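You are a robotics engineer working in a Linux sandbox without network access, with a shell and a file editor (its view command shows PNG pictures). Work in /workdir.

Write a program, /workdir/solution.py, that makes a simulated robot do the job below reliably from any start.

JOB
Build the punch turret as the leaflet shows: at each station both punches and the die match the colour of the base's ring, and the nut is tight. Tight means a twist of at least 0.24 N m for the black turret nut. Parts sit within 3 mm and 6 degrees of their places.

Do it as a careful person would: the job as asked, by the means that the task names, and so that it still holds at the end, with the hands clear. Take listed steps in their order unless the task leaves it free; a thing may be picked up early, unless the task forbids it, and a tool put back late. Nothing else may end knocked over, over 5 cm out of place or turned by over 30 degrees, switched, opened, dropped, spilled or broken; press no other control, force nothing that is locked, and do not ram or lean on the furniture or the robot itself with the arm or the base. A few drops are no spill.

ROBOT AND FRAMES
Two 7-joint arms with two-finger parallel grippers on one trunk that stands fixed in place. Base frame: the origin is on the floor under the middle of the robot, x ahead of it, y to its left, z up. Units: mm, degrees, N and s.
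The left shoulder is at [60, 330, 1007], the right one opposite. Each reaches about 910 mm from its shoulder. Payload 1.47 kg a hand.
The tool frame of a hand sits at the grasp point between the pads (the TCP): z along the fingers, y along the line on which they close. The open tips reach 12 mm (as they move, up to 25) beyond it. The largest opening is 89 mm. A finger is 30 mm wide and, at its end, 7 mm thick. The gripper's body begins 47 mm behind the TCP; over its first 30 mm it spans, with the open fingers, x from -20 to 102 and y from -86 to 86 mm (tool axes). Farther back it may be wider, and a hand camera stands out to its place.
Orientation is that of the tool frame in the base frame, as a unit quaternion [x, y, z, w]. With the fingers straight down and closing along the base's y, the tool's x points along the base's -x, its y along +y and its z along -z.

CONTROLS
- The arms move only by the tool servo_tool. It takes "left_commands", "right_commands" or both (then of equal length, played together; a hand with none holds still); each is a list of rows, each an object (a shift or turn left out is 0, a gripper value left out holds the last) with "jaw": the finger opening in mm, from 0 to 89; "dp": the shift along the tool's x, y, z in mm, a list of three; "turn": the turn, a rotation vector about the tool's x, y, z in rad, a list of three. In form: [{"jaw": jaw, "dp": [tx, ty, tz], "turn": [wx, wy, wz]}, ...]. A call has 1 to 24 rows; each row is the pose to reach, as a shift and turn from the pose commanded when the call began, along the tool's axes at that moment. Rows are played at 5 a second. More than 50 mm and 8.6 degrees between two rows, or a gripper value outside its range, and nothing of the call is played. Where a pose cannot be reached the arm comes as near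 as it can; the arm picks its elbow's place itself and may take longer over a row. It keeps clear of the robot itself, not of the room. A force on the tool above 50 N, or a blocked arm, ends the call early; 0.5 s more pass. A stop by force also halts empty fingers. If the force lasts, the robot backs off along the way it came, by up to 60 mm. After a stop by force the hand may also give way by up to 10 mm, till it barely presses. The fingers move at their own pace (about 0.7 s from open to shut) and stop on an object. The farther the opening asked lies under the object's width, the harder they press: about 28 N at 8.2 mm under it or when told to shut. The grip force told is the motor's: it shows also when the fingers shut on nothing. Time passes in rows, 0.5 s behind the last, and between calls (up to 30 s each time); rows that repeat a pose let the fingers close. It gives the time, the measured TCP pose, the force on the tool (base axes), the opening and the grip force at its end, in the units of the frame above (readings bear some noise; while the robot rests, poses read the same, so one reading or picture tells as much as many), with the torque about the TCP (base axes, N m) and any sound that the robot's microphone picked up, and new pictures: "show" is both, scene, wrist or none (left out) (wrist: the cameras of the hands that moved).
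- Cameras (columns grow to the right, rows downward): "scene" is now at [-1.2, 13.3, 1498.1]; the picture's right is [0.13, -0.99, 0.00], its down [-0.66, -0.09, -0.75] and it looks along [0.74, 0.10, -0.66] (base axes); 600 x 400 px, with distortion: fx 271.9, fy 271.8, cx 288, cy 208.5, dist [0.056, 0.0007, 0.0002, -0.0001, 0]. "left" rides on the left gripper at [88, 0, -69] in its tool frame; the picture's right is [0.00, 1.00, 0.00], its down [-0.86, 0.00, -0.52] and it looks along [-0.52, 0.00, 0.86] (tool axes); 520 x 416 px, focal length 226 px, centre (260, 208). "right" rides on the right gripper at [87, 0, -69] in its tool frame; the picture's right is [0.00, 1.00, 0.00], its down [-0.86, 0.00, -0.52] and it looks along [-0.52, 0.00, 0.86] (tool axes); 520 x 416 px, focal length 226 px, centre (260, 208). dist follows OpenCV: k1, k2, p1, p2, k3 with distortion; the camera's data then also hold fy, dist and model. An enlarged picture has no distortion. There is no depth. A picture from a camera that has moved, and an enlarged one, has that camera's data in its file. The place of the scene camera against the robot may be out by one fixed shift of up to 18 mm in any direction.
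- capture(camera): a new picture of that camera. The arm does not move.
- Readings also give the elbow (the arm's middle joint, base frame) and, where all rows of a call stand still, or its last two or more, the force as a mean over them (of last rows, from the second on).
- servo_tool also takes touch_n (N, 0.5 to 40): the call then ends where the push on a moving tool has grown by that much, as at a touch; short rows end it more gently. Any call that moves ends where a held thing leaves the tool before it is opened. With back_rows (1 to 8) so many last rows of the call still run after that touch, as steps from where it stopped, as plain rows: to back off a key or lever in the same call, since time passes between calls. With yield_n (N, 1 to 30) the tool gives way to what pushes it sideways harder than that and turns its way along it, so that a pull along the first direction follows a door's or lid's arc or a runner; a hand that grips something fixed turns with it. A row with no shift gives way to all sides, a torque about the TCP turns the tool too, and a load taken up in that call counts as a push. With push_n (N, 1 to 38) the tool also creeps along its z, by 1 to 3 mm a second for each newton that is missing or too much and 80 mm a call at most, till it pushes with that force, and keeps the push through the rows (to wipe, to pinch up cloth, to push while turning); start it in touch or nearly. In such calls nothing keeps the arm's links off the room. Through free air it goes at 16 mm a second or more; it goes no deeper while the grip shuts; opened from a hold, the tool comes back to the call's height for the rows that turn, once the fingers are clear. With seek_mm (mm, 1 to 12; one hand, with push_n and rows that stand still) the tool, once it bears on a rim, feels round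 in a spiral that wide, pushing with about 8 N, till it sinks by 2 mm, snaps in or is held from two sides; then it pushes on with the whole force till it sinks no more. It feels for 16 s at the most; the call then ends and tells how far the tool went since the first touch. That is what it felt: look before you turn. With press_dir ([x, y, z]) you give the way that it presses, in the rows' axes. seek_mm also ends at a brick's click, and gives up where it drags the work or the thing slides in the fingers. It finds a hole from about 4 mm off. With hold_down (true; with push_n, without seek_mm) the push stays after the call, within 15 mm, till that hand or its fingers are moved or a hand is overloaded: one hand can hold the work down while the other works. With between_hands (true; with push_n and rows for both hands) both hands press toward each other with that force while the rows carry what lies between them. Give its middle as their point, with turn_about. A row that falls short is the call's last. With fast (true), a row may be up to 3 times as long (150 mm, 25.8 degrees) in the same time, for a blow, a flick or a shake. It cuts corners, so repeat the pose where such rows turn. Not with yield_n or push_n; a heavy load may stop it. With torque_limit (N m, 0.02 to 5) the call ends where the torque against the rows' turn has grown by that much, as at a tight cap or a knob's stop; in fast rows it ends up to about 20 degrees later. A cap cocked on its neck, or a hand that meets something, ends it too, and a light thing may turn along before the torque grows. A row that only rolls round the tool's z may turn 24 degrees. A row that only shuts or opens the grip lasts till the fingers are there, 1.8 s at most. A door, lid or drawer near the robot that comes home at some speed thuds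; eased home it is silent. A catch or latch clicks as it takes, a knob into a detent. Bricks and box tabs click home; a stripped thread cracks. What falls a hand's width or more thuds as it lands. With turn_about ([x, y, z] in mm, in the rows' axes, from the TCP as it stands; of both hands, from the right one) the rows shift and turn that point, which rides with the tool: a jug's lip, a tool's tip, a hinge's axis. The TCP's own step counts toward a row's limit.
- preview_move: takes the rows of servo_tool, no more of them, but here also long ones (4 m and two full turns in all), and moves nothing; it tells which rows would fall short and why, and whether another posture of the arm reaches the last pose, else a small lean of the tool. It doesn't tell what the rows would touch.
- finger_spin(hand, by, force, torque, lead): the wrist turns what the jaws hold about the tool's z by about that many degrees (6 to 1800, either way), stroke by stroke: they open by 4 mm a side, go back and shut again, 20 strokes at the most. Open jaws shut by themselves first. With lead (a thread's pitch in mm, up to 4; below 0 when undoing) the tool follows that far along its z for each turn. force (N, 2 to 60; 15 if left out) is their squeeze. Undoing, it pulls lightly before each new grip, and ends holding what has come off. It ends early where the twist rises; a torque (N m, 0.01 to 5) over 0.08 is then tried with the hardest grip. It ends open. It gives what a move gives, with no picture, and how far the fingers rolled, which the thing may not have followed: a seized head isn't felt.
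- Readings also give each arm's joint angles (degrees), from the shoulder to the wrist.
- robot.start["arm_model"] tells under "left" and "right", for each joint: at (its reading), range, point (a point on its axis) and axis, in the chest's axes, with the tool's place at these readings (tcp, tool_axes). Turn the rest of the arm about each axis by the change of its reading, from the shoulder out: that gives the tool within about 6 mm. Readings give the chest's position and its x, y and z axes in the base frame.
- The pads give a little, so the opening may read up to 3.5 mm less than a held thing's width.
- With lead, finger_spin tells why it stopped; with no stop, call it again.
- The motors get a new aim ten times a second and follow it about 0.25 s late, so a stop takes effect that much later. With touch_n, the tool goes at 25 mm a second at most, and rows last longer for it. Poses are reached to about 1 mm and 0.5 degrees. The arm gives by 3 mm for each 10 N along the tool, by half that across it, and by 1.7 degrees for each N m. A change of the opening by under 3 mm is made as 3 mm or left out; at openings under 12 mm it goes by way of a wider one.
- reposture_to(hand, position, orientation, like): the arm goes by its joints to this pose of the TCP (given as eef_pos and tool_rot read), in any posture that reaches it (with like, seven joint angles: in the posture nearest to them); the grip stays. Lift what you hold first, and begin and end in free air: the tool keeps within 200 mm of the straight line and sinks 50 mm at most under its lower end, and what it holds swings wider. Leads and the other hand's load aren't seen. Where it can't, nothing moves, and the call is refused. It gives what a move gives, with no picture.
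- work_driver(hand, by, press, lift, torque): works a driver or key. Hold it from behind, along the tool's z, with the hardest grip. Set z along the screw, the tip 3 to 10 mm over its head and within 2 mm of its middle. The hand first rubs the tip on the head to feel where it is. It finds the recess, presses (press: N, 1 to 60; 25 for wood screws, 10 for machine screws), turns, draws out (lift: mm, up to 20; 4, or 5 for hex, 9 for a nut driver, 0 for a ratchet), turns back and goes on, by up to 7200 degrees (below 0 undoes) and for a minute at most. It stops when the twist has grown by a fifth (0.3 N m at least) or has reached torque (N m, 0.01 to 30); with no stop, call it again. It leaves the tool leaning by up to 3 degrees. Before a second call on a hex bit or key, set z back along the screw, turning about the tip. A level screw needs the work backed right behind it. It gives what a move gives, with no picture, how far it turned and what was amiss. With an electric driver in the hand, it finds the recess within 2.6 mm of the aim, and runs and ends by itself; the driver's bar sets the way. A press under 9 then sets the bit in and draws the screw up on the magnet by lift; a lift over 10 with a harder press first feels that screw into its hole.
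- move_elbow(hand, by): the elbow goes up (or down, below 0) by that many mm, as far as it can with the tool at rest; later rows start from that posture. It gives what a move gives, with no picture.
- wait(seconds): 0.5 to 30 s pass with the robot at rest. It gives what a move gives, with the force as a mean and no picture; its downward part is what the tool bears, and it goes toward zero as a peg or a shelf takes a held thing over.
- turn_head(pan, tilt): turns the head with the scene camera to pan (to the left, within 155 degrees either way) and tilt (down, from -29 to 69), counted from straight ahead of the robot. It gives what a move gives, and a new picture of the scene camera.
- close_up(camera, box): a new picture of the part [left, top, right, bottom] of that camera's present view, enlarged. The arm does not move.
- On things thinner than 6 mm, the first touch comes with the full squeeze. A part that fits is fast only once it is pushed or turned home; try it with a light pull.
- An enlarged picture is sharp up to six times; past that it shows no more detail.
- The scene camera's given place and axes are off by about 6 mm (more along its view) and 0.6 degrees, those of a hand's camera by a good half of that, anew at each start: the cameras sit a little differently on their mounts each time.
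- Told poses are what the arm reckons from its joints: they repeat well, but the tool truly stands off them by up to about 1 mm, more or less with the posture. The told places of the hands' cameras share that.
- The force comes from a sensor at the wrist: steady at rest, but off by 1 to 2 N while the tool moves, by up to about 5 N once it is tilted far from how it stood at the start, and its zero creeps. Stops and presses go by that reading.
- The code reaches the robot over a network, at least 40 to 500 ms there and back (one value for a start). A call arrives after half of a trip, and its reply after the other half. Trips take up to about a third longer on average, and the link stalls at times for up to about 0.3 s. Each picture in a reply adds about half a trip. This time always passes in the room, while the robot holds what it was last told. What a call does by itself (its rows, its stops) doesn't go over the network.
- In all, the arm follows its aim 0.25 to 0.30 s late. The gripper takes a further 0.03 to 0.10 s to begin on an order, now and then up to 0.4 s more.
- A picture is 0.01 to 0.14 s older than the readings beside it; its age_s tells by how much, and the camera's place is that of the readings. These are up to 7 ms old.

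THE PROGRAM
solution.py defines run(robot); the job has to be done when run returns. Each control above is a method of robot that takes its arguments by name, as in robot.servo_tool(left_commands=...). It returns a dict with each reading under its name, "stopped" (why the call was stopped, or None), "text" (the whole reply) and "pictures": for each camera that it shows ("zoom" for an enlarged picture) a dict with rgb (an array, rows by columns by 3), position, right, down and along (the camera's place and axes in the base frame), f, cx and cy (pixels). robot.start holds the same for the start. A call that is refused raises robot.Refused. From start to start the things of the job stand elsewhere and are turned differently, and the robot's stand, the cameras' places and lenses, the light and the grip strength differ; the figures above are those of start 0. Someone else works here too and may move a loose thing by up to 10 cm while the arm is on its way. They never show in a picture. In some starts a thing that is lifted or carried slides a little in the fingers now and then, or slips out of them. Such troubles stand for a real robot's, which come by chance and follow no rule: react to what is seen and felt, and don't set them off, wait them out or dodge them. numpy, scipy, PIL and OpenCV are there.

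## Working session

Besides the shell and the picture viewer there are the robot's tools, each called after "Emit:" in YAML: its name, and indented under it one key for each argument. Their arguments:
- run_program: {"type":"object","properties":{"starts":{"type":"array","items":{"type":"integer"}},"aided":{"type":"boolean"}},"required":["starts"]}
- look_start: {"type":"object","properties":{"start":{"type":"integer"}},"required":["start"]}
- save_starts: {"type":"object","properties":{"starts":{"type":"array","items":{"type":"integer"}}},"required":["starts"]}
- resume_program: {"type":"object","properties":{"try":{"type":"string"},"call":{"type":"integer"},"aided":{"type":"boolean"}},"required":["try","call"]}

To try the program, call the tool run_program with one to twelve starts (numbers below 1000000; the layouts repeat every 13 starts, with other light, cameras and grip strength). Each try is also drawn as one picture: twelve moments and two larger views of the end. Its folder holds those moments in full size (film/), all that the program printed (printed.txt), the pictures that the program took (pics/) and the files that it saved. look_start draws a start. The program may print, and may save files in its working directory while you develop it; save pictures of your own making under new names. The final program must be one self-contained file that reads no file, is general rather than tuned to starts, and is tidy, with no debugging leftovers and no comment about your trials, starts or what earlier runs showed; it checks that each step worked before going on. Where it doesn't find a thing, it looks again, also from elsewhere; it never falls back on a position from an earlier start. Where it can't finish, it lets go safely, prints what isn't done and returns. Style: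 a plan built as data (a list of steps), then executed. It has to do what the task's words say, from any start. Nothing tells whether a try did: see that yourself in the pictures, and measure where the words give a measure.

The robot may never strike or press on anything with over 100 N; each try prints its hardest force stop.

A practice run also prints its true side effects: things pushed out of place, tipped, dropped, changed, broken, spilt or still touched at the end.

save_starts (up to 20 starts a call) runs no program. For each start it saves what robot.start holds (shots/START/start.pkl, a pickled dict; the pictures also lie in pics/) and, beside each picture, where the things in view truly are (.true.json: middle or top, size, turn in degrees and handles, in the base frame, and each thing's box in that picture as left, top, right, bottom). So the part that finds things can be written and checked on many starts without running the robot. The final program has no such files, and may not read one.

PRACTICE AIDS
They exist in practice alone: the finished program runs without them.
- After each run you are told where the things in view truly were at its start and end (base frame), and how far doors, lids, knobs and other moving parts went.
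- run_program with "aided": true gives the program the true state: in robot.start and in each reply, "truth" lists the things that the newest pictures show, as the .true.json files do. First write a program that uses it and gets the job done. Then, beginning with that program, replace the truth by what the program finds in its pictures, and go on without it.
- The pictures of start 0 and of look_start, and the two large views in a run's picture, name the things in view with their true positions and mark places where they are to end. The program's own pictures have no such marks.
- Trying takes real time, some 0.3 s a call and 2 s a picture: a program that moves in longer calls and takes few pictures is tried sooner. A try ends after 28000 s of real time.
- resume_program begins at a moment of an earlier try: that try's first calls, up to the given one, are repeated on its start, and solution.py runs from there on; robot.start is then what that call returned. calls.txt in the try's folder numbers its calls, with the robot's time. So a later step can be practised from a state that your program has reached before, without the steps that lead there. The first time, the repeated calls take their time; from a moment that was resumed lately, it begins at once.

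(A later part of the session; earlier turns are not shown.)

Emit:
run_program:
  starts: [62,66,67,68,69,70,71,72,73,74,75,76]
  aided: true

```text
start 62: the program ran to its end; ended at 200 s after 130 calls; force stops 0; side effects: none; picture: runs/033_start62/film.png
truly, at the start (base frame, mm): turret base middle [616.0, 100.0, 998.0], turned -87.0 degrees; silver die table middle [544.0, 371.0, 924.0], turned -100.0 degrees; blue punch guide middle [711.0, 340.0, 918.0], turned -100.0 degrees; brass turret spacer middle [836.0, 277.0, 921.0], turned -100.0 degrees; green lower punch middle [576.0, -54.0, 943.0], turned -82.0 degrees; green die middle [502.0, -65.0, 909.0], turned -82.0 degrees; green upper punch middle [660.0, -42.0, 945.0], turned -82.0 degrees; red lower punch middle [594.0, -177.0, 943.0], turned -82.0 degrees; red die middle [520.0, -188.0, 909.0], turned -82.0 degrees; red upper punch middle [678.0, -164.0, 945.0], turned -82.0 degrees; green lower punch middle [585.0, -115.0, 943.0], turned -82.0 degrees; green die middle [511.0, -126.0, 909.0], turned -82.0 degrees; green upper punch middle [669.0, -103.0, 945.0], turned -82.0 degrees; red lower punch middle [603.0, -238.0, 943.0], turned -82.0 degrees; red die middle [529.0, -249.0, 909.0], turned -82.0 degrees; red upper punch middle [687.0, -226.0, 945.0], turned -82.0 degrees
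truly, at the end (base frame, mm): turret base middle [577.0, 98.0, 998.0], turned -94.0 degrees; silver die table middle [544.0, 371.0, 924.0], turned -100.0 degrees; blue punch guide middle [711.0, 340.0, 918.0], turned -100.0 degrees; brass turret spacer middle [836.0, 277.0, 921.0], turned -100.0 degrees; green lower punch middle [576.0, -54.0, 943.0], turned -82.0 degrees; green die middle [502.0, -65.0, 909.0], turned -82.0 degrees; green upper punch middle [660.0, -42.0, 945.0], turned -82.0 degrees; red lower punch middle [594.0, -177.0, 943.0], turned -82.0 degrees; red die middle [520.0, -188.0, 909.0], turned -82.0 degrees; red upper punch middle [678.0, -164.0, 945.0], turned -82.0 degrees; green lower punch middle [608.0, 62.0, 949.0], turned -85.0 degrees; green die middle [511.0, -126.0, 909.0], turned -82.0 degrees; green upper punch middle [669.0, -103.0, 945.0], turned -82.0 degrees; red lower punch middle [603.0, -238.0, 943.0], turned -82.0 degrees; red die middle [529.0, -249.0, 909.0], turned -82.0 degrees; red upper punch middle [687.0, -226.0, 945.0], turned -82.0 degrees
built

start 66: the program ran to its end; ended at 206 s after 144 calls; force stops 0; side effects: none; picture: runs/033_start66/film.png
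truly, at the start (base frame, mm): turret base middle [584.0, 91.0, 998.0], turned -103.0 degrees; silver die table middle [544.0, 332.0, 924.0], turned -87.0 degrees; blue punch guide middle [714.0, 342.0, 918.0], turned -87.0 degrees; brass turret spacer middle [851.0, 310.0, 921.0], turned -87.0 degrees; green lower punch middle [554.0, -94.0, 943.0], turned -78.0 degrees; green die middle [481.0, -110.0, 909.0], turned -78.0 degrees; green upper punch middle [637.0, -76.0, 945.0], turned -78.0 degrees; red lower punch middle [580.0, -215.0, 943.0], turned -78.0 degrees; red die middle [506.0, -231.0, 909.0], turned -78.0 degrees; red upper punch middle [663.0, -198.0, 945.0], turned -78.0 degrees; green lower punch middle [567.0, -155.0, 943.0], turned -78.0 degrees; green die middle [494.0, -170.0, 909.0], turned -78.0 degrees; green upper punch middle [650.0, -137.0, 945.0], turned -78.0 degrees; red lower punch middle [593.0, -276.0, 943.0], turned -78.0 degrees; red die middle [519.0, -292.0, 909.0], turned -78.0 degrees; red upper punch middle [676.0, -258.0, 945.0], turned -78.0 degrees
truly, at the end (base frame, mm): turret base middle [577.0, 100.0, 998.0], turned -94.0 degrees; silver die table middle [544.0, 332.0, 924.0], turned -87.0 degrees; blue punch guide middle [714.0, 342.0, 918.0], turned -87.0 degrees; brass turret spacer middle [851.0, 310.0, 921.0], turned -87.0 degrees; green lower punch middle [554.0, -94.0, 943.0], turned -78.0 degrees; green die middle [481.0, -110.0, 909.0], turned -78.0 degrees; red lower punch middle [580.0, -215.0, 943.0], turned -78.0 degrees; red die middle [506.0, -231.0, 909.0], turned -78.0 degrees; red upper punch middle [663.0, -198.0, 945.0], turned -78.0 degrees; green lower punch middle [608.0, 65.0, 949.0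], turned -27.0 degrees; green die middle [494.0, -170.0, 909.0], turned -78.0 degrees; green upper punch middle [650.0, -137.0, 945.0], turned -78.0 degrees; red lower punch middle [593.0, -276.0, 943.0], turned -78.0 degrees; red die middle [519.0, -292.0, 909.0], turned -78.0 degrees; red upper punch middle [676.0, -258.0, 945.0], turned -78.0 degrees; black turret nut middle [846.0, 389.0, 908.0], turned 93.0 degrees
built

start 67: the program ran to its end; ended at 170 s after 130 calls; force stops 0; side effects: none; picture: runs/033_start67/film.png
truly, at the start (base frame, mm): turret base middle [585.0, 110.0, 998.0], turned -87.0 degrees; silver die table middle [513.0, 306.0, 924.0], turned -87.0 degrees; blue punch guide middle [683.0, 315.0, 918.0], turned -87.0 degrees; brass turret spacer middle [820.0, 281.0, 921.0], turned -87.0 degrees; green lower punch middle [588.0, -76.0, 943.0], turned -88.0 degrees; green die middle [513.0, -79.0, 909.0], turned -88.0 degrees; green upper punch middle [673.0, -72.0, 945.0], turned -88.0 degrees; red lower punch middle [593.0, -200.0, 943.0], turned -88.0 degrees; red die middle [518.0, -202.0, 909.0], turned -88.0 degrees; red upper punch middle [678.0, -196.0, 945.0], turned -88.0 degrees; green lower punch middle [591.0, -138.0, 943.0], turned -88.0 degrees; green die middle [516.0, -140.0, 909.0], turned -88.0 degrees; green upper punch middle [676.0, -134.0, 945.0], turned -88.0 degrees; red lower punch middle [596.0, -261.0, 943.0], turned -88.0 degrees; red die middle [521.0, -264.0, 909.0], turned -88.0 degrees; red upper punch middle [681.0, -258.0, 945.0], turned -88.0 degrees
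truly, at the end (base frame, mm): turret base middle [577.0, 99.0, 998.0], turned -93.0 degrees; silver die table middle [513.0, 306.0, 924.0], turned -87.0 degrees; blue punch guide middle [683.0, 315.0, 918.0], turned -87.0 degrees; brass turret spacer middle [820.0, 281.0, 921.0], turned -87.0 degrees; green lower punch middle [588.0, -76.0, 943.0], turned -88.0 degrees; green die middle [513.0, -79.0, 909.0], turned -88.0 degrees; green upper punch middle [673.0, -72.0, 945.0], turned -88.0 degrees; red lower punch middle [593.0, -200.0, 943.0], turned -88.0 degrees; red die middle [518.0, -202.0, 909.0], turned -88.0 degrees; red upper punch middle [678.0, -196.0, 945.0], turned -88.0 degrees; green lower punch middle [608.0, 65.0, 949.0], turned -10.0 degrees; green die middle [516.0, -140.0, 909.0], turned -88.0 degrees; green upper punch middle [676.0, -134.0, 945.0], turned -88.0 degrees; red lower punch middle [596.0, -261.0, 943.0], turned -88.0 degrees; red die middle [521.0, -264.0, 909.0], turned -88.0 degrees; red upper punch middle [681.0, -258.0, 945.0], turned -88.0 degrees
built

start 68: the program ran to its end; ended at 177 s after 141 calls; force stops 0; side effects: none; picture: runs/033_start68/film.png
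truly, at the start (base frame, mm): turret base middle [645.0, 85.0, 998.0], turned -73.0 degrees; silver die table middle [549.0, 346.0, 924.0], turned -95.0 degrees; blue punch guide middle [718.0, 331.0, 918.0], turned -95.0 degrees; brass turret spacer middle [849.0, 279.0, 921.0], turned -95.0 degrees; green lower punch middle [581.0, -88.0, 943.0], turned -95.0 degrees; green die middle [506.0, -81.0, 909.0], turned -95.0 degrees; green upper punch middle [666.0, -96.0, 945.0], turned -95.0 degrees; red lower punch middle [569.0, -211.0, 943.0], turned -95.0 degrees; red die middle [495.0, -204.0, 909.0], turned -95.0 degrees; red upper punch middle [654.0, -219.0, 945.0], turned -95.0 degrees; green lower punch middle [575.0, -150.0, 943.0], turned -95.0 degrees; green die middle [501.0, -143.0, 909.0], turned -95.0 degrees; green upper punch middle [660.0, -158.0, 945.0], turned -95.0 degrees; red lower punch middle [564.0, -273.0, 943.0], turned -95.0 degrees; red die middle [489.0, -266.0, 909.0], turned -95.0 degrees; red upper punch middle [648.0, -281.0, 945.0], turned -95.0 degrees
truly, at the end (base frame, mm): turret base middle [575.0, 97.0, 998.0], turned -94.0 degrees; silver die table middle [549.0, 346.0, 924.0], turned -95.0 degrees; blue punch guide middle [718.0, 331.0, 918.0], turned -95.0 degrees; brass turret spacer middle [849.0, 279.0, 921.0], turned -95.0 degrees; green lower punch middle [581.0, -88.0, 943.0], turned -95.0 degrees; green die middle [506.0, -81.0, 909.0], turned -95.0 degrees; green upper punch middle [666.0, -96.0, 945.0], turned -95.0 degrees; red lower punch middle [569.0, -211.0, 943.0], turned -95.0 degrees; red die middle [495.0, -204.0, 909.0], turned -95.0 degrees; red upper punch middle [654.0, -219.0, 945.0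], turned -95.0 degrees; green lower punch middle [606.0, 62.0, 949.0], turned -4.0 degrees; green die middle [501.0, -143.0, 909.0], turned -95.0 degrees; green upper punch middle [660.0, -158.0, 945.0], turned -95.0 degrees; red lower punch middle [564.0, -273.0, 943.0], turned -95.0 degrees; red die middle [489.0, -266.0, 909.0], turned -95.0 degrees; red upper punch middle [648.0, -281.0, 945.0], turned -95.0 degrees
built

start 69: the program ran to its end; ended at 189 s after 132 calls; force stops 0; side effects: none; picture: runs/033_start69/film.png
truly, at the start (base frame, mm): turret base middle [611.0, 87.0, 998.0], turned -72.0 degrees; silver die table middle [550.0, 339.0, 924.0], turned -98.0 degrees; blue punch guide middle [718.0, 316.0, 918.0], turned -98.0 degrees; brass turret spacer middle [846.0, 257.0, 921.0], turned -98.0 degrees; green lower punch middle [573.0, -81.0, 943.0], turned -90.0 degrees; green die middle [498.0, -80.0, 909.0], turned -90.0 degrees; green upper punch middle [658.0, -82.0, 945.0], turned -90.0 degrees; red lower punch middle [572.0, -205.0, 943.0], turned -90.0 degrees; red die middle [497.0, -204.0, 909.0], turned -90.0 degrees; red upper punch middle [657.0, -206.0, 945.0], turned -90.0 degrees; green lower punch middle [573.0, -143.0, 943.0], turned -90.0 degrees; green die middle [498.0, -142.0, 909.0], turned -90.0 degrees; green upper punch middle [658.0, -144.0, 945.0], turned -90.0 degrees; red lower punch middle [572.0, -267.0, 943.0], turned -90.0 degrees; red die middle [497.0, -266.0, 909.0], turned -90.0 degrees; red upper punch middle [657.0, -268.0, 945.0], turned -90.0 degrees
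truly, at the end (base frame, mm): turret base middle [580.0, 92.0, 998.0], turned -93.0 degrees; silver die table middle [550.0, 339.0, 924.0], turned -98.0 degrees; blue punch guide middle [718.0, 316.0, 918.0], turned -98.0 degrees; brass turret spacer middle [846.0, 257.0, 921.0], turned -98.0 degrees; green lower punch middle [573.0, -81.0, 943.0], turned -90.0 degrees; green die middle [498.0, -80.0, 909.0], turned -90.0 degrees; green upper punch middle [658.0, -82.0, 945.0], turned -90.0 degrees; red lower punch middle [572.0, -205.0, 943.0], turned -90.0 degrees; red die middle [497.0, -204.0, 909.0], turned -90.0 degrees; red upper punch middle [657.0, -206.0, 945.0], turned -90.0 degrees; green lower punch middle [612.0, 57.0, 949.0], turned -9.0 degrees; green die middle [498.0, -142.0, 909.0], turned -90.0 degrees; green upper punch middle [658.0, -144.0, 945.0], turned -90.0 degrees; red lower punch middle [572.0, -267.0, 943.0], turned -90.0 degrees; red die middle [497.0, -266.0, 909.0], turned -90.0 degrees; red upper punch middle [657.0, -268.0, 945.0], turned -90.0 degrees
built

start 70: the program ran to its end; ended at 208 s after 136 calls; force stops 0; side effects: none; picture: runs/033_start70/film.png
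truly, at the start (base frame, mm): turret base middle [663.0, 92.0, 998.0], turned -99.0 degrees; silver die table middle [563.0, 316.0, 924.0], turned -87.0 degrees; blue punch guide middle [733.0, 324.0, 918.0], turned -87.0 degrees; brass turret spacer middle [870.0, 291.0, 921.0], turned -87.0 degrees; green lower punch middle [561.0, -84.0, 943.0], turned -88.0 degrees; green die middle [486.0, -87.0, 909.0], turned -88.0 degrees; green upper punch middle [646.0, -81.0, 945.0], turned -88.0 degrees; red lower punch middle [566.0, -208.0, 943.0], turned -88.0 degrees; red die middle [491.0, -211.0, 909.0], turned -88.0 degrees; red upper punch middle [651.0, -205.0, 945.0], turned -88.0 degrees; green lower punch middle [564.0, -146.0, 943.0], turned -88.0 degrees; green die middle [489.0, -149.0, 909.0], turned -88.0 degrees; green upper punch middle [648.0, -143.0, 945.0], turned -88.0 degrees; red lower punch middle [569.0, -270.0, 943.0], turned -88.0 degrees; red die middle [494.0, -273.0, 909.0], turned -88.0 degrees; red upper punch middle [654.0, -267.0, 945.0], turned -88.0 degrees
truly, at the end (base frame, mm): turret base middle [577.0, 100.0, 998.0], turned -93.0 degrees; silver die table middle [563.0, 316.0, 924.0], turned -87.0 degrees; blue punch guide middle [733.0, 324.0, 918.0], turned -87.0 degrees; brass turret spacer middle [870.0, 291.0, 921.0], turned -87.0 degrees; green lower punch middle [561.0, -84.0, 943.0], turned -88.0 degrees; green die middle [486.0, -87.0, 909.0], turned -88.0 degrees; green upper punch middle [646.0, -81.0, 945.0], turned -88.0 degrees; red lower punch middle [566.0, -208.0, 943.0], turned -88.0 degrees; red die middle [491.0, -211.0, 909.0], turned -88.0 degrees; red upper punch middle [651.0, -205.0, 945.0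], turned -88.0 degrees; green lower punch middle [608.0, 65.0, 949.0], turned -21.0 degrees; green die middle [489.0, -149.0, 909.0], turned -88.0 degrees; green upper punch middle [648.0, -143.0, 945.0], turned -88.0 degrees; red lower punch middle [569.0, -270.0, 943.0], turned -88.0 degrees; red die middle [494.0, -273.0, 909.0], turned -88.0 degrees; red upper punch middle [654.0, -267.0, 945.0], turned -88.0 degrees
built

start 71: the program ran to its end; ended at 219 s after 129 calls; force stops 0; side effects: none; picture: runs/033_start71/film.png
truly, at the start (base frame, mm): turret base middle [584.0, 109.0, 998.0], turned -113.0 degrees; silver die table middle [527.0, 321.0, 924.0], turned -81.0 degrees; blue punch guide middle [694.0, 348.0, 918.0], turned -81.0 degrees; brass turret spacer middle [834.0, 329.0, 921.0], turned -81.0 degrees; green lower punch middle [555.0, -62.0, 943.0], turned -88.0 degrees; green die middle [480.0, -65.0, 909.0], turned -88.0 degrees; green upper punch middle [640.0, -58.0, 945.0], turned -88.0 degrees; red lower punch middle [560.0, -186.0, 943.0], turned -88.0 degrees; red die middle [485.0, -188.0, 909.0], turned -88.0 degrees; red upper punch middle [645.0, -182.0, 945.0], turned -88.0 degrees; green lower punch middle [557.0, -124.0, 943.0], turned -88.0 degrees; green die middle [482.0, -126.0, 909.0], turned -88.0 degrees; green upper punch middle [642.0, -120.0, 945.0], turned -88.0 degrees; red lower punch middle [562.0, -247.0, 943.0], turned -88.0 degrees; red die middle [487.0, -250.0, 909.0], turned -88.0 degrees; red upper punch middle [647.0, -244.0, 945.0], turned -88.0 degrees
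truly, at the end (base frame, mm): turret base middle [577.0, 104.0, 998.0], turned -97.0 degrees; silver die table middle [527.0, 321.0, 924.0], turned -81.0 degrees; blue punch guide middle [694.0, 348.0, 918.0], turned -81.0 degrees; brass turret spacer middle [834.0, 329.0, 921.0], turned -81.0 degrees; green lower punch middle [555.0, -62.0, 943.0], turned -88.0 degrees; green die middle [480.0, -65.0, 909.0], turned -88.0 degrees; green upper punch middle [640.0, -58.0, 945.0], turned -88.0 degrees; red lower punch middle [560.0, -186.0, 943.0], turned -88.0 degrees; red die middle [485.0, -188.0, 909.0], turned -88.0 degrees; red upper punch middle [645.0, -182.0, 945.0], turned -88.0 degrees; green lower punch middle [606.0, 67.0, 949.0], turned -105.0 degrees; green die middle [482.0, -126.0, 909.0], turned -88.0 degrees; green upper punch middle [642.0, -120.0, 945.0], turned -88.0 degrees; red lower punch middle [562.0, -247.0, 943.0], turned -88.0 degrees; red die middle [487.0, -250.0, 909.0], turned -88.0 degrees; red upper punch middle [647.0, -244.0, 945.0], turned -88.0 degrees
built

start 72: the program ran to its end; ended at 175 s after 135 calls; force stops 0; side effects: none; picture: runs/033_start72/film.png
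truly, at the start (base frame, mm): turret base middle [619.0, 105.0, 998.0], turned -85.0 degrees; silver die table middle [564.0, 327.0, 924.0], turned -84.0 degrees; blue punch guide middle [733.0, 345.0, 918.0], turned -84.0 degrees; brass turret spacer middle [872.0, 320.0, 921.0], turned -84.0 degrees; green lower punch middle [615.0, -73.0, 943.0], turned -103.0 degrees; green die middle [542.0, -55.0, 909.0], turned -103.0 degrees; green upper punch middle [697.0, -93.0, 945.0], turned -103.0 degrees; red lower punch middle [586.0, -193.0, 943.0], turned -103.0 degrees; red die middle [513.0, -176.0, 909.0], turned -103.0 degrees; red upper punch middle [669.0, -213.0, 945.0], turned -103.0 degrees; green lower punch middle [600.0, -133.0, 943.0], turned -103.0 degrees; green die middle [527.0, -116.0, 909.0], turned -103.0 degrees; green upper punch middle [683.0, -153.0, 945.0], turned -103.0 degrees; red lower punch middle [572.0, -254.0, 943.0], turned -103.0 degrees; red die middle [499.0, -236.0, 909.0], turned -103.0 degrees; red upper punch middle [654.0, -273.0, 945.0], turned -103.0 degrees
truly, at the end (base frame, mm): turret base middle [580.0, 100.0, 998.0], turned -92.0 degrees; silver die table middle [564.0, 327.0, 924.0], turned -84.0 degrees; blue punch guide middle [733.0, 345.0, 918.0], turned -84.0 degrees; brass turret spacer middle [872.0, 320.0, 921.0], turned -84.0 degrees; green lower punch middle [615.0, -73.0, 943.0], turned -103.0 degrees; green die middle [542.0, -55.0, 909.0], turned -103.0 degrees; green upper punch middle [697.0, -93.0, 945.0], turned -103.0 degrees; red lower punch middle [586.0, -193.0, 943.0], turned -103.0 degrees; red die middle [513.0, -176.0, 909.0], turned -103.0 degrees; red upper punch middle [669.0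, -213.0, 945.0], turned -103.0 degrees; green lower punch middle [612.0, 65.0, 949.0], turned 34.0 degrees; green die middle [527.0, -116.0, 909.0], turned -103.0 degrees; green upper punch middle [683.0, -153.0, 945.0], turned -103.0 degrees; red lower punch middle [572.0, -254.0, 943.0], turned -103.0 degrees; red die middle [499.0, -236.0, 909.0], turned -103.0 degrees; red upper punch middle [654.0, -273.0, 945.0], turned -103.0 degrees
built

start 73: the program ran to its end; ended at 173 s after 131 calls; force stops 0; side effects: none; picture: runs/033_start73/film.png
truly, at the start (base frame, mm): turret base middle [626.0, 99.0, 998.0], turned -81.0 degrees; silver die table middle [550.0, 293.0, 924.0], turned -90.0 degrees; blue punch guide middle [720.0, 292.0, 918.0], turned -90.0 degrees; brass turret spacer middle [854.0, 252.0, 921.0], turned -90.0 degrees; green lower punch middle [628.0, -78.0, 943.0], turned -109.0 degrees; green die middle [557.0, -53.0, 909.0], turned -109.0 degrees; green upper punch middle [708.0, -106.0, 945.0], turned -109.0 degrees; red lower punch middle [587.0, -195.0, 943.0], turned -109.0 degrees; red die middle [516.0, -171.0, 909.0], turned -109.0 degrees; red upper punch middle [667.0, -223.0, 945.0], turned -109.0 degrees; green lower punch middle [607.0, -137.0, 943.0], turned -109.0 degrees; green die middle [536.0, -112.0, 909.0], turned -109.0 degrees; green upper punch middle [688.0, -164.0, 945.0], turned -109.0 degrees; red lower punch middle [567.0, -254.0, 943.0], turned -109.0 degrees; red die middle [496.0, -229.0, 909.0], turned -109.0 degrees; red upper punch middle [647.0, -282.0, 945.0], turned -109.0 degrees
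truly, at the end (base frame, mm): turret base middle [576.0, 97.0, 998.0], turned -93.0 degrees; silver die table middle [550.0, 293.0, 924.0], turned -90.0 degrees; blue punch guide middle [720.0, 292.0, 918.0], turned -90.0 degrees; brass turret spacer middle [854.0, 252.0, 921.0], turned -90.0 degrees; green lower punch middle [628.0, -78.0, 943.0], turned -109.0 degrees; green die middle [557.0, -53.0, 909.0], turned -109.0 degrees; green upper punch middle [708.0, -106.0, 945.0], turned -109.0 degrees; red lower punch middle [587.0, -195.0, 943.0], turned -109.0 degrees; red die middle [516.0, -171.0, 909.0], turned -109.0 degrees; red upper punch middle [667.0, -223.0, 945.0], turned -109.0 degrees; green lower punch middle [608.0, 61.0, 949.0], turned 18.0 degrees; green die middle [536.0, -112.0, 909.0], turned -109.0 degrees; green upper punch middle [688.0, -164.0, 945.0], turned -109.0 degrees; red lower punch middle [567.0, -254.0, 943.0], turned -109.0 degrees; red die middle [496.0, -229.0, 909.0], turned -109.0 degrees; red upper punch middle [647.0, -282.0, 945.0], turned -109.0 degrees
built

start 74: the program ran to its end; ended at 218 s after 141 calls; force stops 0; side effects: none; picture: runs/033_start74/film.png
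truly, at the start (base frame, mm): turret base middle [652.0, 86.0, 998.0], turned -96.0 degrees; silver die table middle [506.0, 307.0, 924.0], turned -87.0 degrees; blue punch guide middle [676.0, 316.0, 918.0], turned -87.0 degrees; brass turret spacer middle [813.0, 283.0, 921.0], turned -87.0 degrees; green lower punch middle [574.0, -101.0, 943.0], turned -92.0 degrees; green die middle [499.0, -98.0, 909.0], turned -92.0 degrees; green upper punch middle [659.0, -105.0, 945.0], turned -92.0 degrees; red lower punch middle [569.0, -225.0, 943.0], turned -92.0 degrees; red die middle [494.0, -222.0, 909.0], turned -92.0 degrees; red upper punch middle [654.0, -229.0, 945.0], turned -92.0 degrees; green lower punch middle [572.0, -163.0, 943.0], turned -92.0 degrees; green die middle [497.0, -160.0, 909.0], turned -92.0 degrees; green upper punch middle [656.0, -167.0, 945.0], turned -92.0 degrees; red lower punch middle [567.0, -287.0, 943.0], turned -92.0 degrees; red die middle [492.0, -284.0, 909.0], turned -92.0 degrees; red upper punch middle [652.0, -290.0, 945.0], turned -92.0 degrees
truly, at the end (base frame, mm): turret base middle [579.0, 96.0, 998.0], turned -93.0 degrees; silver die table middle [506.0, 307.0, 924.0], turned -87.0 degrees; blue punch guide middle [676.0, 316.0, 918.0], turned -87.0 degrees; brass turret spacer middle [813.0, 283.0, 921.0], turned -87.0 degrees; green lower punch middle [574.0, -102.0, 943.0], turned -92.0 degrees; green die middle [499.0, -99.0, 909.0], turned -92.0 degrees; green upper punch middle [659.0, -106.0, 946.0], turned -92.0 degrees; red lower punch middle [569.0, -226.0, 943.0], turned -92.0 degrees; red die middle [494.0, -223.0, 909.0], turned -92.0 degrees; red upper punch middle [654.0, -229.0, 945.0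], turned -92.0 degrees; green lower punch middle [610.0, 61.0, 949.0], turned 10.0 degrees; green die middle [497.0, -161.0, 909.0], turned -92.0 degrees; green upper punch middle [657.0, -167.0, 945.0], turned -92.0 degrees; red lower punch middle [567.0, -287.0, 943.0], turned -92.0 degrees; red die middle [492.0, -284.0, 909.0], turned -92.0 degrees; red upper punch middle [652.0, -291.0, 945.0], turned -92.0 degrees
built

start 75: the program ran to its end; ended at 158 s after 127 calls; force stops 0; side effects: none; picture: runs/033_start75/film.png
truly, at the start (base frame, mm): turret base middle [616.0, 100.0, 998.0], turned -87.0 degrees; silver die table middle [544.0, 371.0, 924.0], turned -100.0 degrees; blue punch guide middle [711.0, 340.0, 918.0], turned -100.0 degrees; brass turret spacer middle [836.0, 277.0, 921.0], turned -100.0 degrees; green lower punch middle [576.0, -54.0, 943.0], turned -82.0 degrees; green die middle [502.0, -65.0, 909.0], turned -82.0 degrees; green upper punch middle [660.0, -42.0, 945.0], turned -82.0 degrees; red lower punch middle [594.0, -177.0, 943.0], turned -82.0 degrees; red die middle [520.0, -188.0, 909.0], turned -82.0 degrees; red upper punch middle [678.0, -164.0, 945.0], turned -82.0 degrees; green lower punch middle [585.0, -115.0, 943.0], turned -82.0 degrees; green die middle [511.0, -126.0, 909.0], turned -82.0 degrees; green upper punch middle [669.0, -103.0, 945.0], turned -82.0 degrees; red lower punch middle [603.0, -238.0, 943.0], turned -82.0 degrees; red die middle [529.0, -249.0, 909.0], turned -82.0 degrees; red upper punch middle [687.0, -226.0, 945.0], turned -82.0 degrees
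truly, at the end (base frame, mm): turret base middle [575.0, 99.0, 998.0], turned -93.0 degrees; silver die table middle [544.0, 371.0, 924.0], turned -100.0 degrees; blue punch guide middle [711.0, 340.0, 918.0], turned -100.0 degrees; brass turret spacer middle [836.0, 277.0, 921.0], turned -100.0 degrees; green lower punch middle [576.0, -54.0, 943.0], turned -82.0 degrees; green die middle [502.0, -65.0, 909.0], turned -82.0 degrees; green upper punch middle [660.0, -42.0, 945.0], turned -82.0 degrees; red lower punch middle [594.0, -177.0, 943.0], turned -82.0 degrees; red die middle [520.0, -188.0, 909.0], turned -82.0 degrees; red upper punch middle [678.0, -164.0, 945.0], turned -82.0 degrees; green lower punch middle [607.0, 65.0, 949.0], turned -94.0 degrees; green die middle [511.0, -126.0, 909.0], turned -82.0 degrees; green upper punch middle [669.0, -103.0, 945.0], turned -82.0 degrees; red lower punch middle [603.0, -238.0, 943.0], turned -82.0 degrees; red die middle [529.0, -249.0, 909.0], turned -82.0 degrees; red upper punch middle [687.0, -226.0, 945.0], turned -82.0 degrees
built

start 76: the program ran to its end; ended at 180 s after 131 calls; force stops 0; side effects: none; picture: runs/033_start76/film.png
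truly, at the start (base frame, mm): turret base middle [593.0, 94.0, 998.0], turned -119.0 degrees; silver die table middle [512.0, 340.0, 924.0], turned -87.0 degrees; blue punch guide middle [682.0, 349.0, 918.0], turned -87.0 degrees; brass turret spacer middle [819.0, 317.0, 921.0], turned -87.0 degrees; green lower punch middle [594.0, -71.0, 943.0], turned -90.0 degrees; green die middle [519.0, -71.0, 909.0], turned -90.0 degrees; green upper punch middle [679.0, -72.0, 945.0], turned -90.0 degrees; red lower punch middle [593.0, -195.0, 943.0], turned -90.0 degrees; red die middle [518.0, -195.0, 909.0], turned -90.0 degrees; red upper punch middle [678.0, -196.0, 945.0], turned -90.0 degrees; green lower punch middle [593.0, -133.0, 943.0], turned -90.0 degrees; green die middle [518.0, -133.0, 909.0], turned -90.0 degrees; green upper punch middle [678.0, -134.0, 945.0], turned -90.0 degrees; red lower punch middle [593.0, -257.0, 943.0], turned -90.0 degrees; red die middle [518.0, -257.0, 909.0], turned -90.0 degrees; red upper punch middle [678.0, -258.0, 945.0], turned -90.0 degrees
truly, at the end (base frame, mm): turret base middle [577.0, 101.0, 998.0], turned -94.0 degrees; silver die table middle [512.0, 340.0, 924.0], turned -87.0 degrees; blue punch guide middle [682.0, 349.0, 918.0], turned -87.0 degrees; brass turret spacer middle [819.0, 317.0, 921.0], turned -87.0 degrees; green lower punch middle [594.0, -71.0, 943.0], turned -90.0 degrees; green die middle [519.0, -71.0, 909.0], turned -90.0 degrees; red lower punch middle [593.0, -195.0, 943.0], turned -90.0 degrees; red die middle [518.0, -195.0, 909.0], turned -90.0 degrees; red upper punch middle [678.0, -196.0, 945.0], turned -90.0 degrees; green lower punch middle [607.0, 66.0, 949.0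], turned 11.0 degrees; green die middle [518.0, -133.0, 909.0], turned -90.0 degrees; green upper punch middle [678.0, -134.0, 945.0], turned -90.0 degrees; red lower punch middle [593.0, -257.0, 943.0], turned -90.0 degrees; red die middle [518.0, -257.0, 909.0], turned -90.0 degrees; red upper punch middle [678.0, -258.0, 945.0], turned -90.0 degrees; black turret nut middle [815.0, 397.0, 908.0], turned 93.0 degrees
built
```

```bash
cd /workdir; grep -H -E "SETBACK|refused|weak|  #[0-9]+ " runs/033_start*/log.txt | cut -c10-220; echo; sed -n '/== 5/,$p' runs/033_start74/log.txt | cut -c1-200
```

```text
start62/log.txt:  weak stock die table Fit(evidence=np.float64(-6.4379847462240605), share=np.float64(0.4909353621499239))
start62/log.txt:  weak stock spacer Fit(evidence=np.float64(-10.640104878282187), share=np.float64(0.47316384623729224))
start62/log.txt:  weak stock green lower punch Fit(evidence=np.float64(24.655835411790918), share=np.float64(0.5605791558933635))
start62/log.txt:  weak stock red lower punch Fit(evidence=np.float64(30.734397415630724), share=np.float64(0.5761353865218318))
start62/log.txt:  weak stock green lower punch Fit(evidence=np.float64(25.334412512105047), share=np.float64(0.5611059955336729))
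start66/log.txt:  weak stock die table Fit(evidence=np.float64(20.521673797358403), share=np.float64(0.5283472541397295))
start66/log.txt:  weak stock guide Fit(evidence=np.float64(59.949811652570986), share=np.float64(0.5986817720960197))
start66/log.txt:  weak stock green lower punch Fit(evidence=np.float64(40.468648953290966), share=np.float64(0.5973715983424934))
start66/log.txt:  weak stock red lower punch Fit(evidence=np.float64(39.8898028827883), share=np.float64(0.5988534040635795))
start66/log.txt:   #136 servo_tool [603.5  52.2 979.3] F [-2.4, 2.2, -2.1] w 18.8 stopped in row 4 (right hand): the force on the tool changed by as muc 
start66/log.txt:   #137 servo_tool [603.6  51.8 966.2] F [-2.5, 2.4, -0.2] w 18.8 stopped in row 5 (right hand): the force on the tool changed by as muc 
start67/log.txt:  weak stock die table Fit(evidence=np.float64(36.61790064343393), share=np.float64(0.5502743783479523))
start67/log.txt:  weak stock green lower punch Fit(evidence=np.float64(36.53485495620578), share=np.float64(0.5893376766683445))
start67/log.txt:  weak stock green lower punch Fit(evidence=np.float64(35.91893866397666), share=np.float64(0.5863497177521084))
start67/log.txt:   #123 servo_tool [610.3  50.5 966.6] F [0.4, -2.7, -1.5] w 18.8 stopped in row 6 (right hand): the force on the tool changed by as muc 
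start68/log.txt:  weak stock die table Fit(evidence=np.float64(17.57117256899778), share=np.float64(0.5246483799716881))
start68/log.txt:  weak stock spacer Fit(evidence=np.float64(22.763181417888433), share=np.float64(0.5574129663692877))
start68/log.txt:  weak stock red lower punch Fit(evidence=np.float64(39.55731593521409), share=np.float64(0.5979973268042011))
start68/log.txt:   refused reposture_to it found no way there; nothing moved [ 44.  -8.  -6. 122. 109. -26. -97.] [ 38.  -9. -12. 128.  84.  12. -92.]
start69/log.txt:  weak stock die table Fit(evidence=np.float64(5.140119448247617), share=np.float64(0.5071682436406851))
start69/log.txt:  weak stock spacer Fit(evidence=np.float64(24.743687921196), share=np.float64(0.5623995417329616))
start70/log.txt:  weak stock base Fit(evidence=np.float64(1.9370956877421577), share=np.float64(0.5012402295696321))
start70/log.txt:  weak stock die table Fit(evidence=np.float64(-19.076197863351297), share=np.float64(0.47344777853885717))
start70/log.txt:  weak stock guide Fit(evidence=np.float64(59.822923518120774), share=np.float64(0.5974678871364701))
start70/log.txt:  weak stock spacer Fit(evidence=np.float64(18.337731767785044), share=np.float64(0.5463933667777008))
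start70/log.txt:  weak stock green lower punch Fit(evidence=np.float64(40.700085901281454), share=np.float64(0.5995784802553829))
start70/log.txt:  weak stock green lower punch Fit(evidence=np.float64(31.50199426858339), share=np.float64(0.5757438308143757))
start71/log.txt:  weak stock die table Fit(evidence=np.float64(43.02886162973482), share=np.float64(0.5593068370843272))
start71/log.txt:  weak stock guide Fit(evidence=np.float64(61.059016685551), share=np.float64(0.5991659168573121))
start72/log.txt:  weak stock die table Fit(evidence=np.float64(28.62854640744081), share=np.float64(0.5397800002322528))
start72/log.txt:  weak stock spacer Fit(evidence=np.float64(30.400622457751695), share=np.float64(0.5769770984773601))
start72/log.txt:  weak stock green lower punch Fit(evidence=np.float64(38.91264934077708), share=np.float64(0.5935397551638604))
start73/log.txt:  weak stock die table Fit(evidence=np.float64(4.177900151376377), share=np.float64(0.5058017510859874))
start73/log.txt:  weak stock spacer Fit(evidence=np.float64(19.666702086211643), share=np.float64(0.5497879656947464))
start73/log.txt:  weak stock red lower punch Fit(evidence=np.float64(29.466560589581917), share=np.float64(0.5729878463067123))
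start73/log.txt:  weak stock green lower punch Fit(evidence=np.float64(34.35178419040193), share=np.float64(0.5828490602913556))
start74/log.txt:  weak stock base Fit(evidence=np.float64(-109.1888565327938), share=np.float64(0.4313386331706939))
start74/log.txt:  weak stock die table Fit(evidence=np.float64(-24.53076349404364), share=np.float64(0.4662971592595428))
start74/log.txt:  weak stock guide Fit(evidence=np.float64(40.6258320217072), share=np.float64(0.565433646892432))
start74/log.txt:  weak stock spacer Fit(evidence=np.float64(26.704963689920305), share=np.float64(0.5669803797703352))
start74/log.txt:   refused reposture_to it found no way there; nothing moved [ 52. -11. -14. 124. 106. -27. -95.] [ 49. -10. -24. 129.  80.  14. -92.]
start75/log.txt:  weak stock base Fit(evidence=np.float64(126.30757341253218), share=np.float64(0.5776668351510637))
start75/log.txt:  weak stock die table Fit(evidence=np.float64(-2.88944035343485), share=np.float64(0.4959464764306276))
start75/log.txt:  weak stock spacer Fit(evidence=np.float64(23.319683075326168), share=np.float64(0.5588508462534555))
start75/log.txt:  weak stock red lower punch Fit(evidence=np.float64(38.23388686347994), share=np.float64(0.5943077909328203))
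start76/log.txt:  weak stock die table Fit(evidence=np.float64(12.408013080279602), share=np.float64(0.5171416780503494))
start76/log.txt:  weak stock spacer Fit(evidence=np.float64(31.11751930566234), share=np.float64(0.5782629431381288))
start76/log.txt:   refused reposture_to it found no way there; nothing moved [  7.   4.  36. 111. 106. -40. -88.] [-29.  -8.  56. 125.  93.   9. -90.]

== 5 fit the lower punch at the far right #105 t165 real250
  [18] #111 green lower punch 0.83/106  d [-0.1 -1.6 -0.2] lean0.2  err[-1.1 -0.9 -0.3] tilt0
  [19] #114 green lower punch 0.78/69  d [-0.1  0.2 -0.4] lean0.2  err[-1.2 -0.7 -0.7] tilt0
  grip right w18.8 h10 c8.6 [ 35   4  -6 152  28 -38 -13]
  [20] #118 green lower punch 0.68/43  d [-0.4 -1.1  1.2] lean0.3  err[-1.2 -1.1 -0.2] tilt0
   refused reposture_to it found no way there; nothing moved [ 52. -11. -14. 124. 106. -27. -95.] [ 49. -10. -24. 129.  80.  14. -92.]
  [21] #125 green lower punch 0.79/71  d [-2.1  0.5 -0.4] lean0.1  err[-1.4  0.4  0.1] tilt0
  [22] #125 base 0.98/519  d [ 0.  -0.  -0.1] lean0.1 yaw-3.0 err[-1.4 -0.  -0.1] tilt0 dyaw0.0
  [23] #129 green lower punch 0.80/73  d [-0.1  0.2  0.2] lean0.1  err[-1.5 -0.1  0.2] tilt0
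  [24] #129 base 0.99/540  d [-0.2  0.2 -0. ] lean0.1 yaw-3.0 err[-1.6  0.1 -0.1] tilt0 dyaw0.0
  [25] #135 green lower punch 0.70/42  d [ 0.7 -0.2  0.3] lean0.5  err[-0.6  0.2  0.5] tilt0
  seated True over 0.6 drop 0.0 h112
  [26] #140 base 0.99/714  d [ 0.2 -0.3  0.1] lean0.1 yaw-3.0 err[-1.4 -0.2  0. ] tilt0 dyaw0.0
  [27] #140 green lower punch 0.82/102  d [0.3 0.2 0.2] lean0.2  err[-0.6  0.1  0.3] tilt0
```

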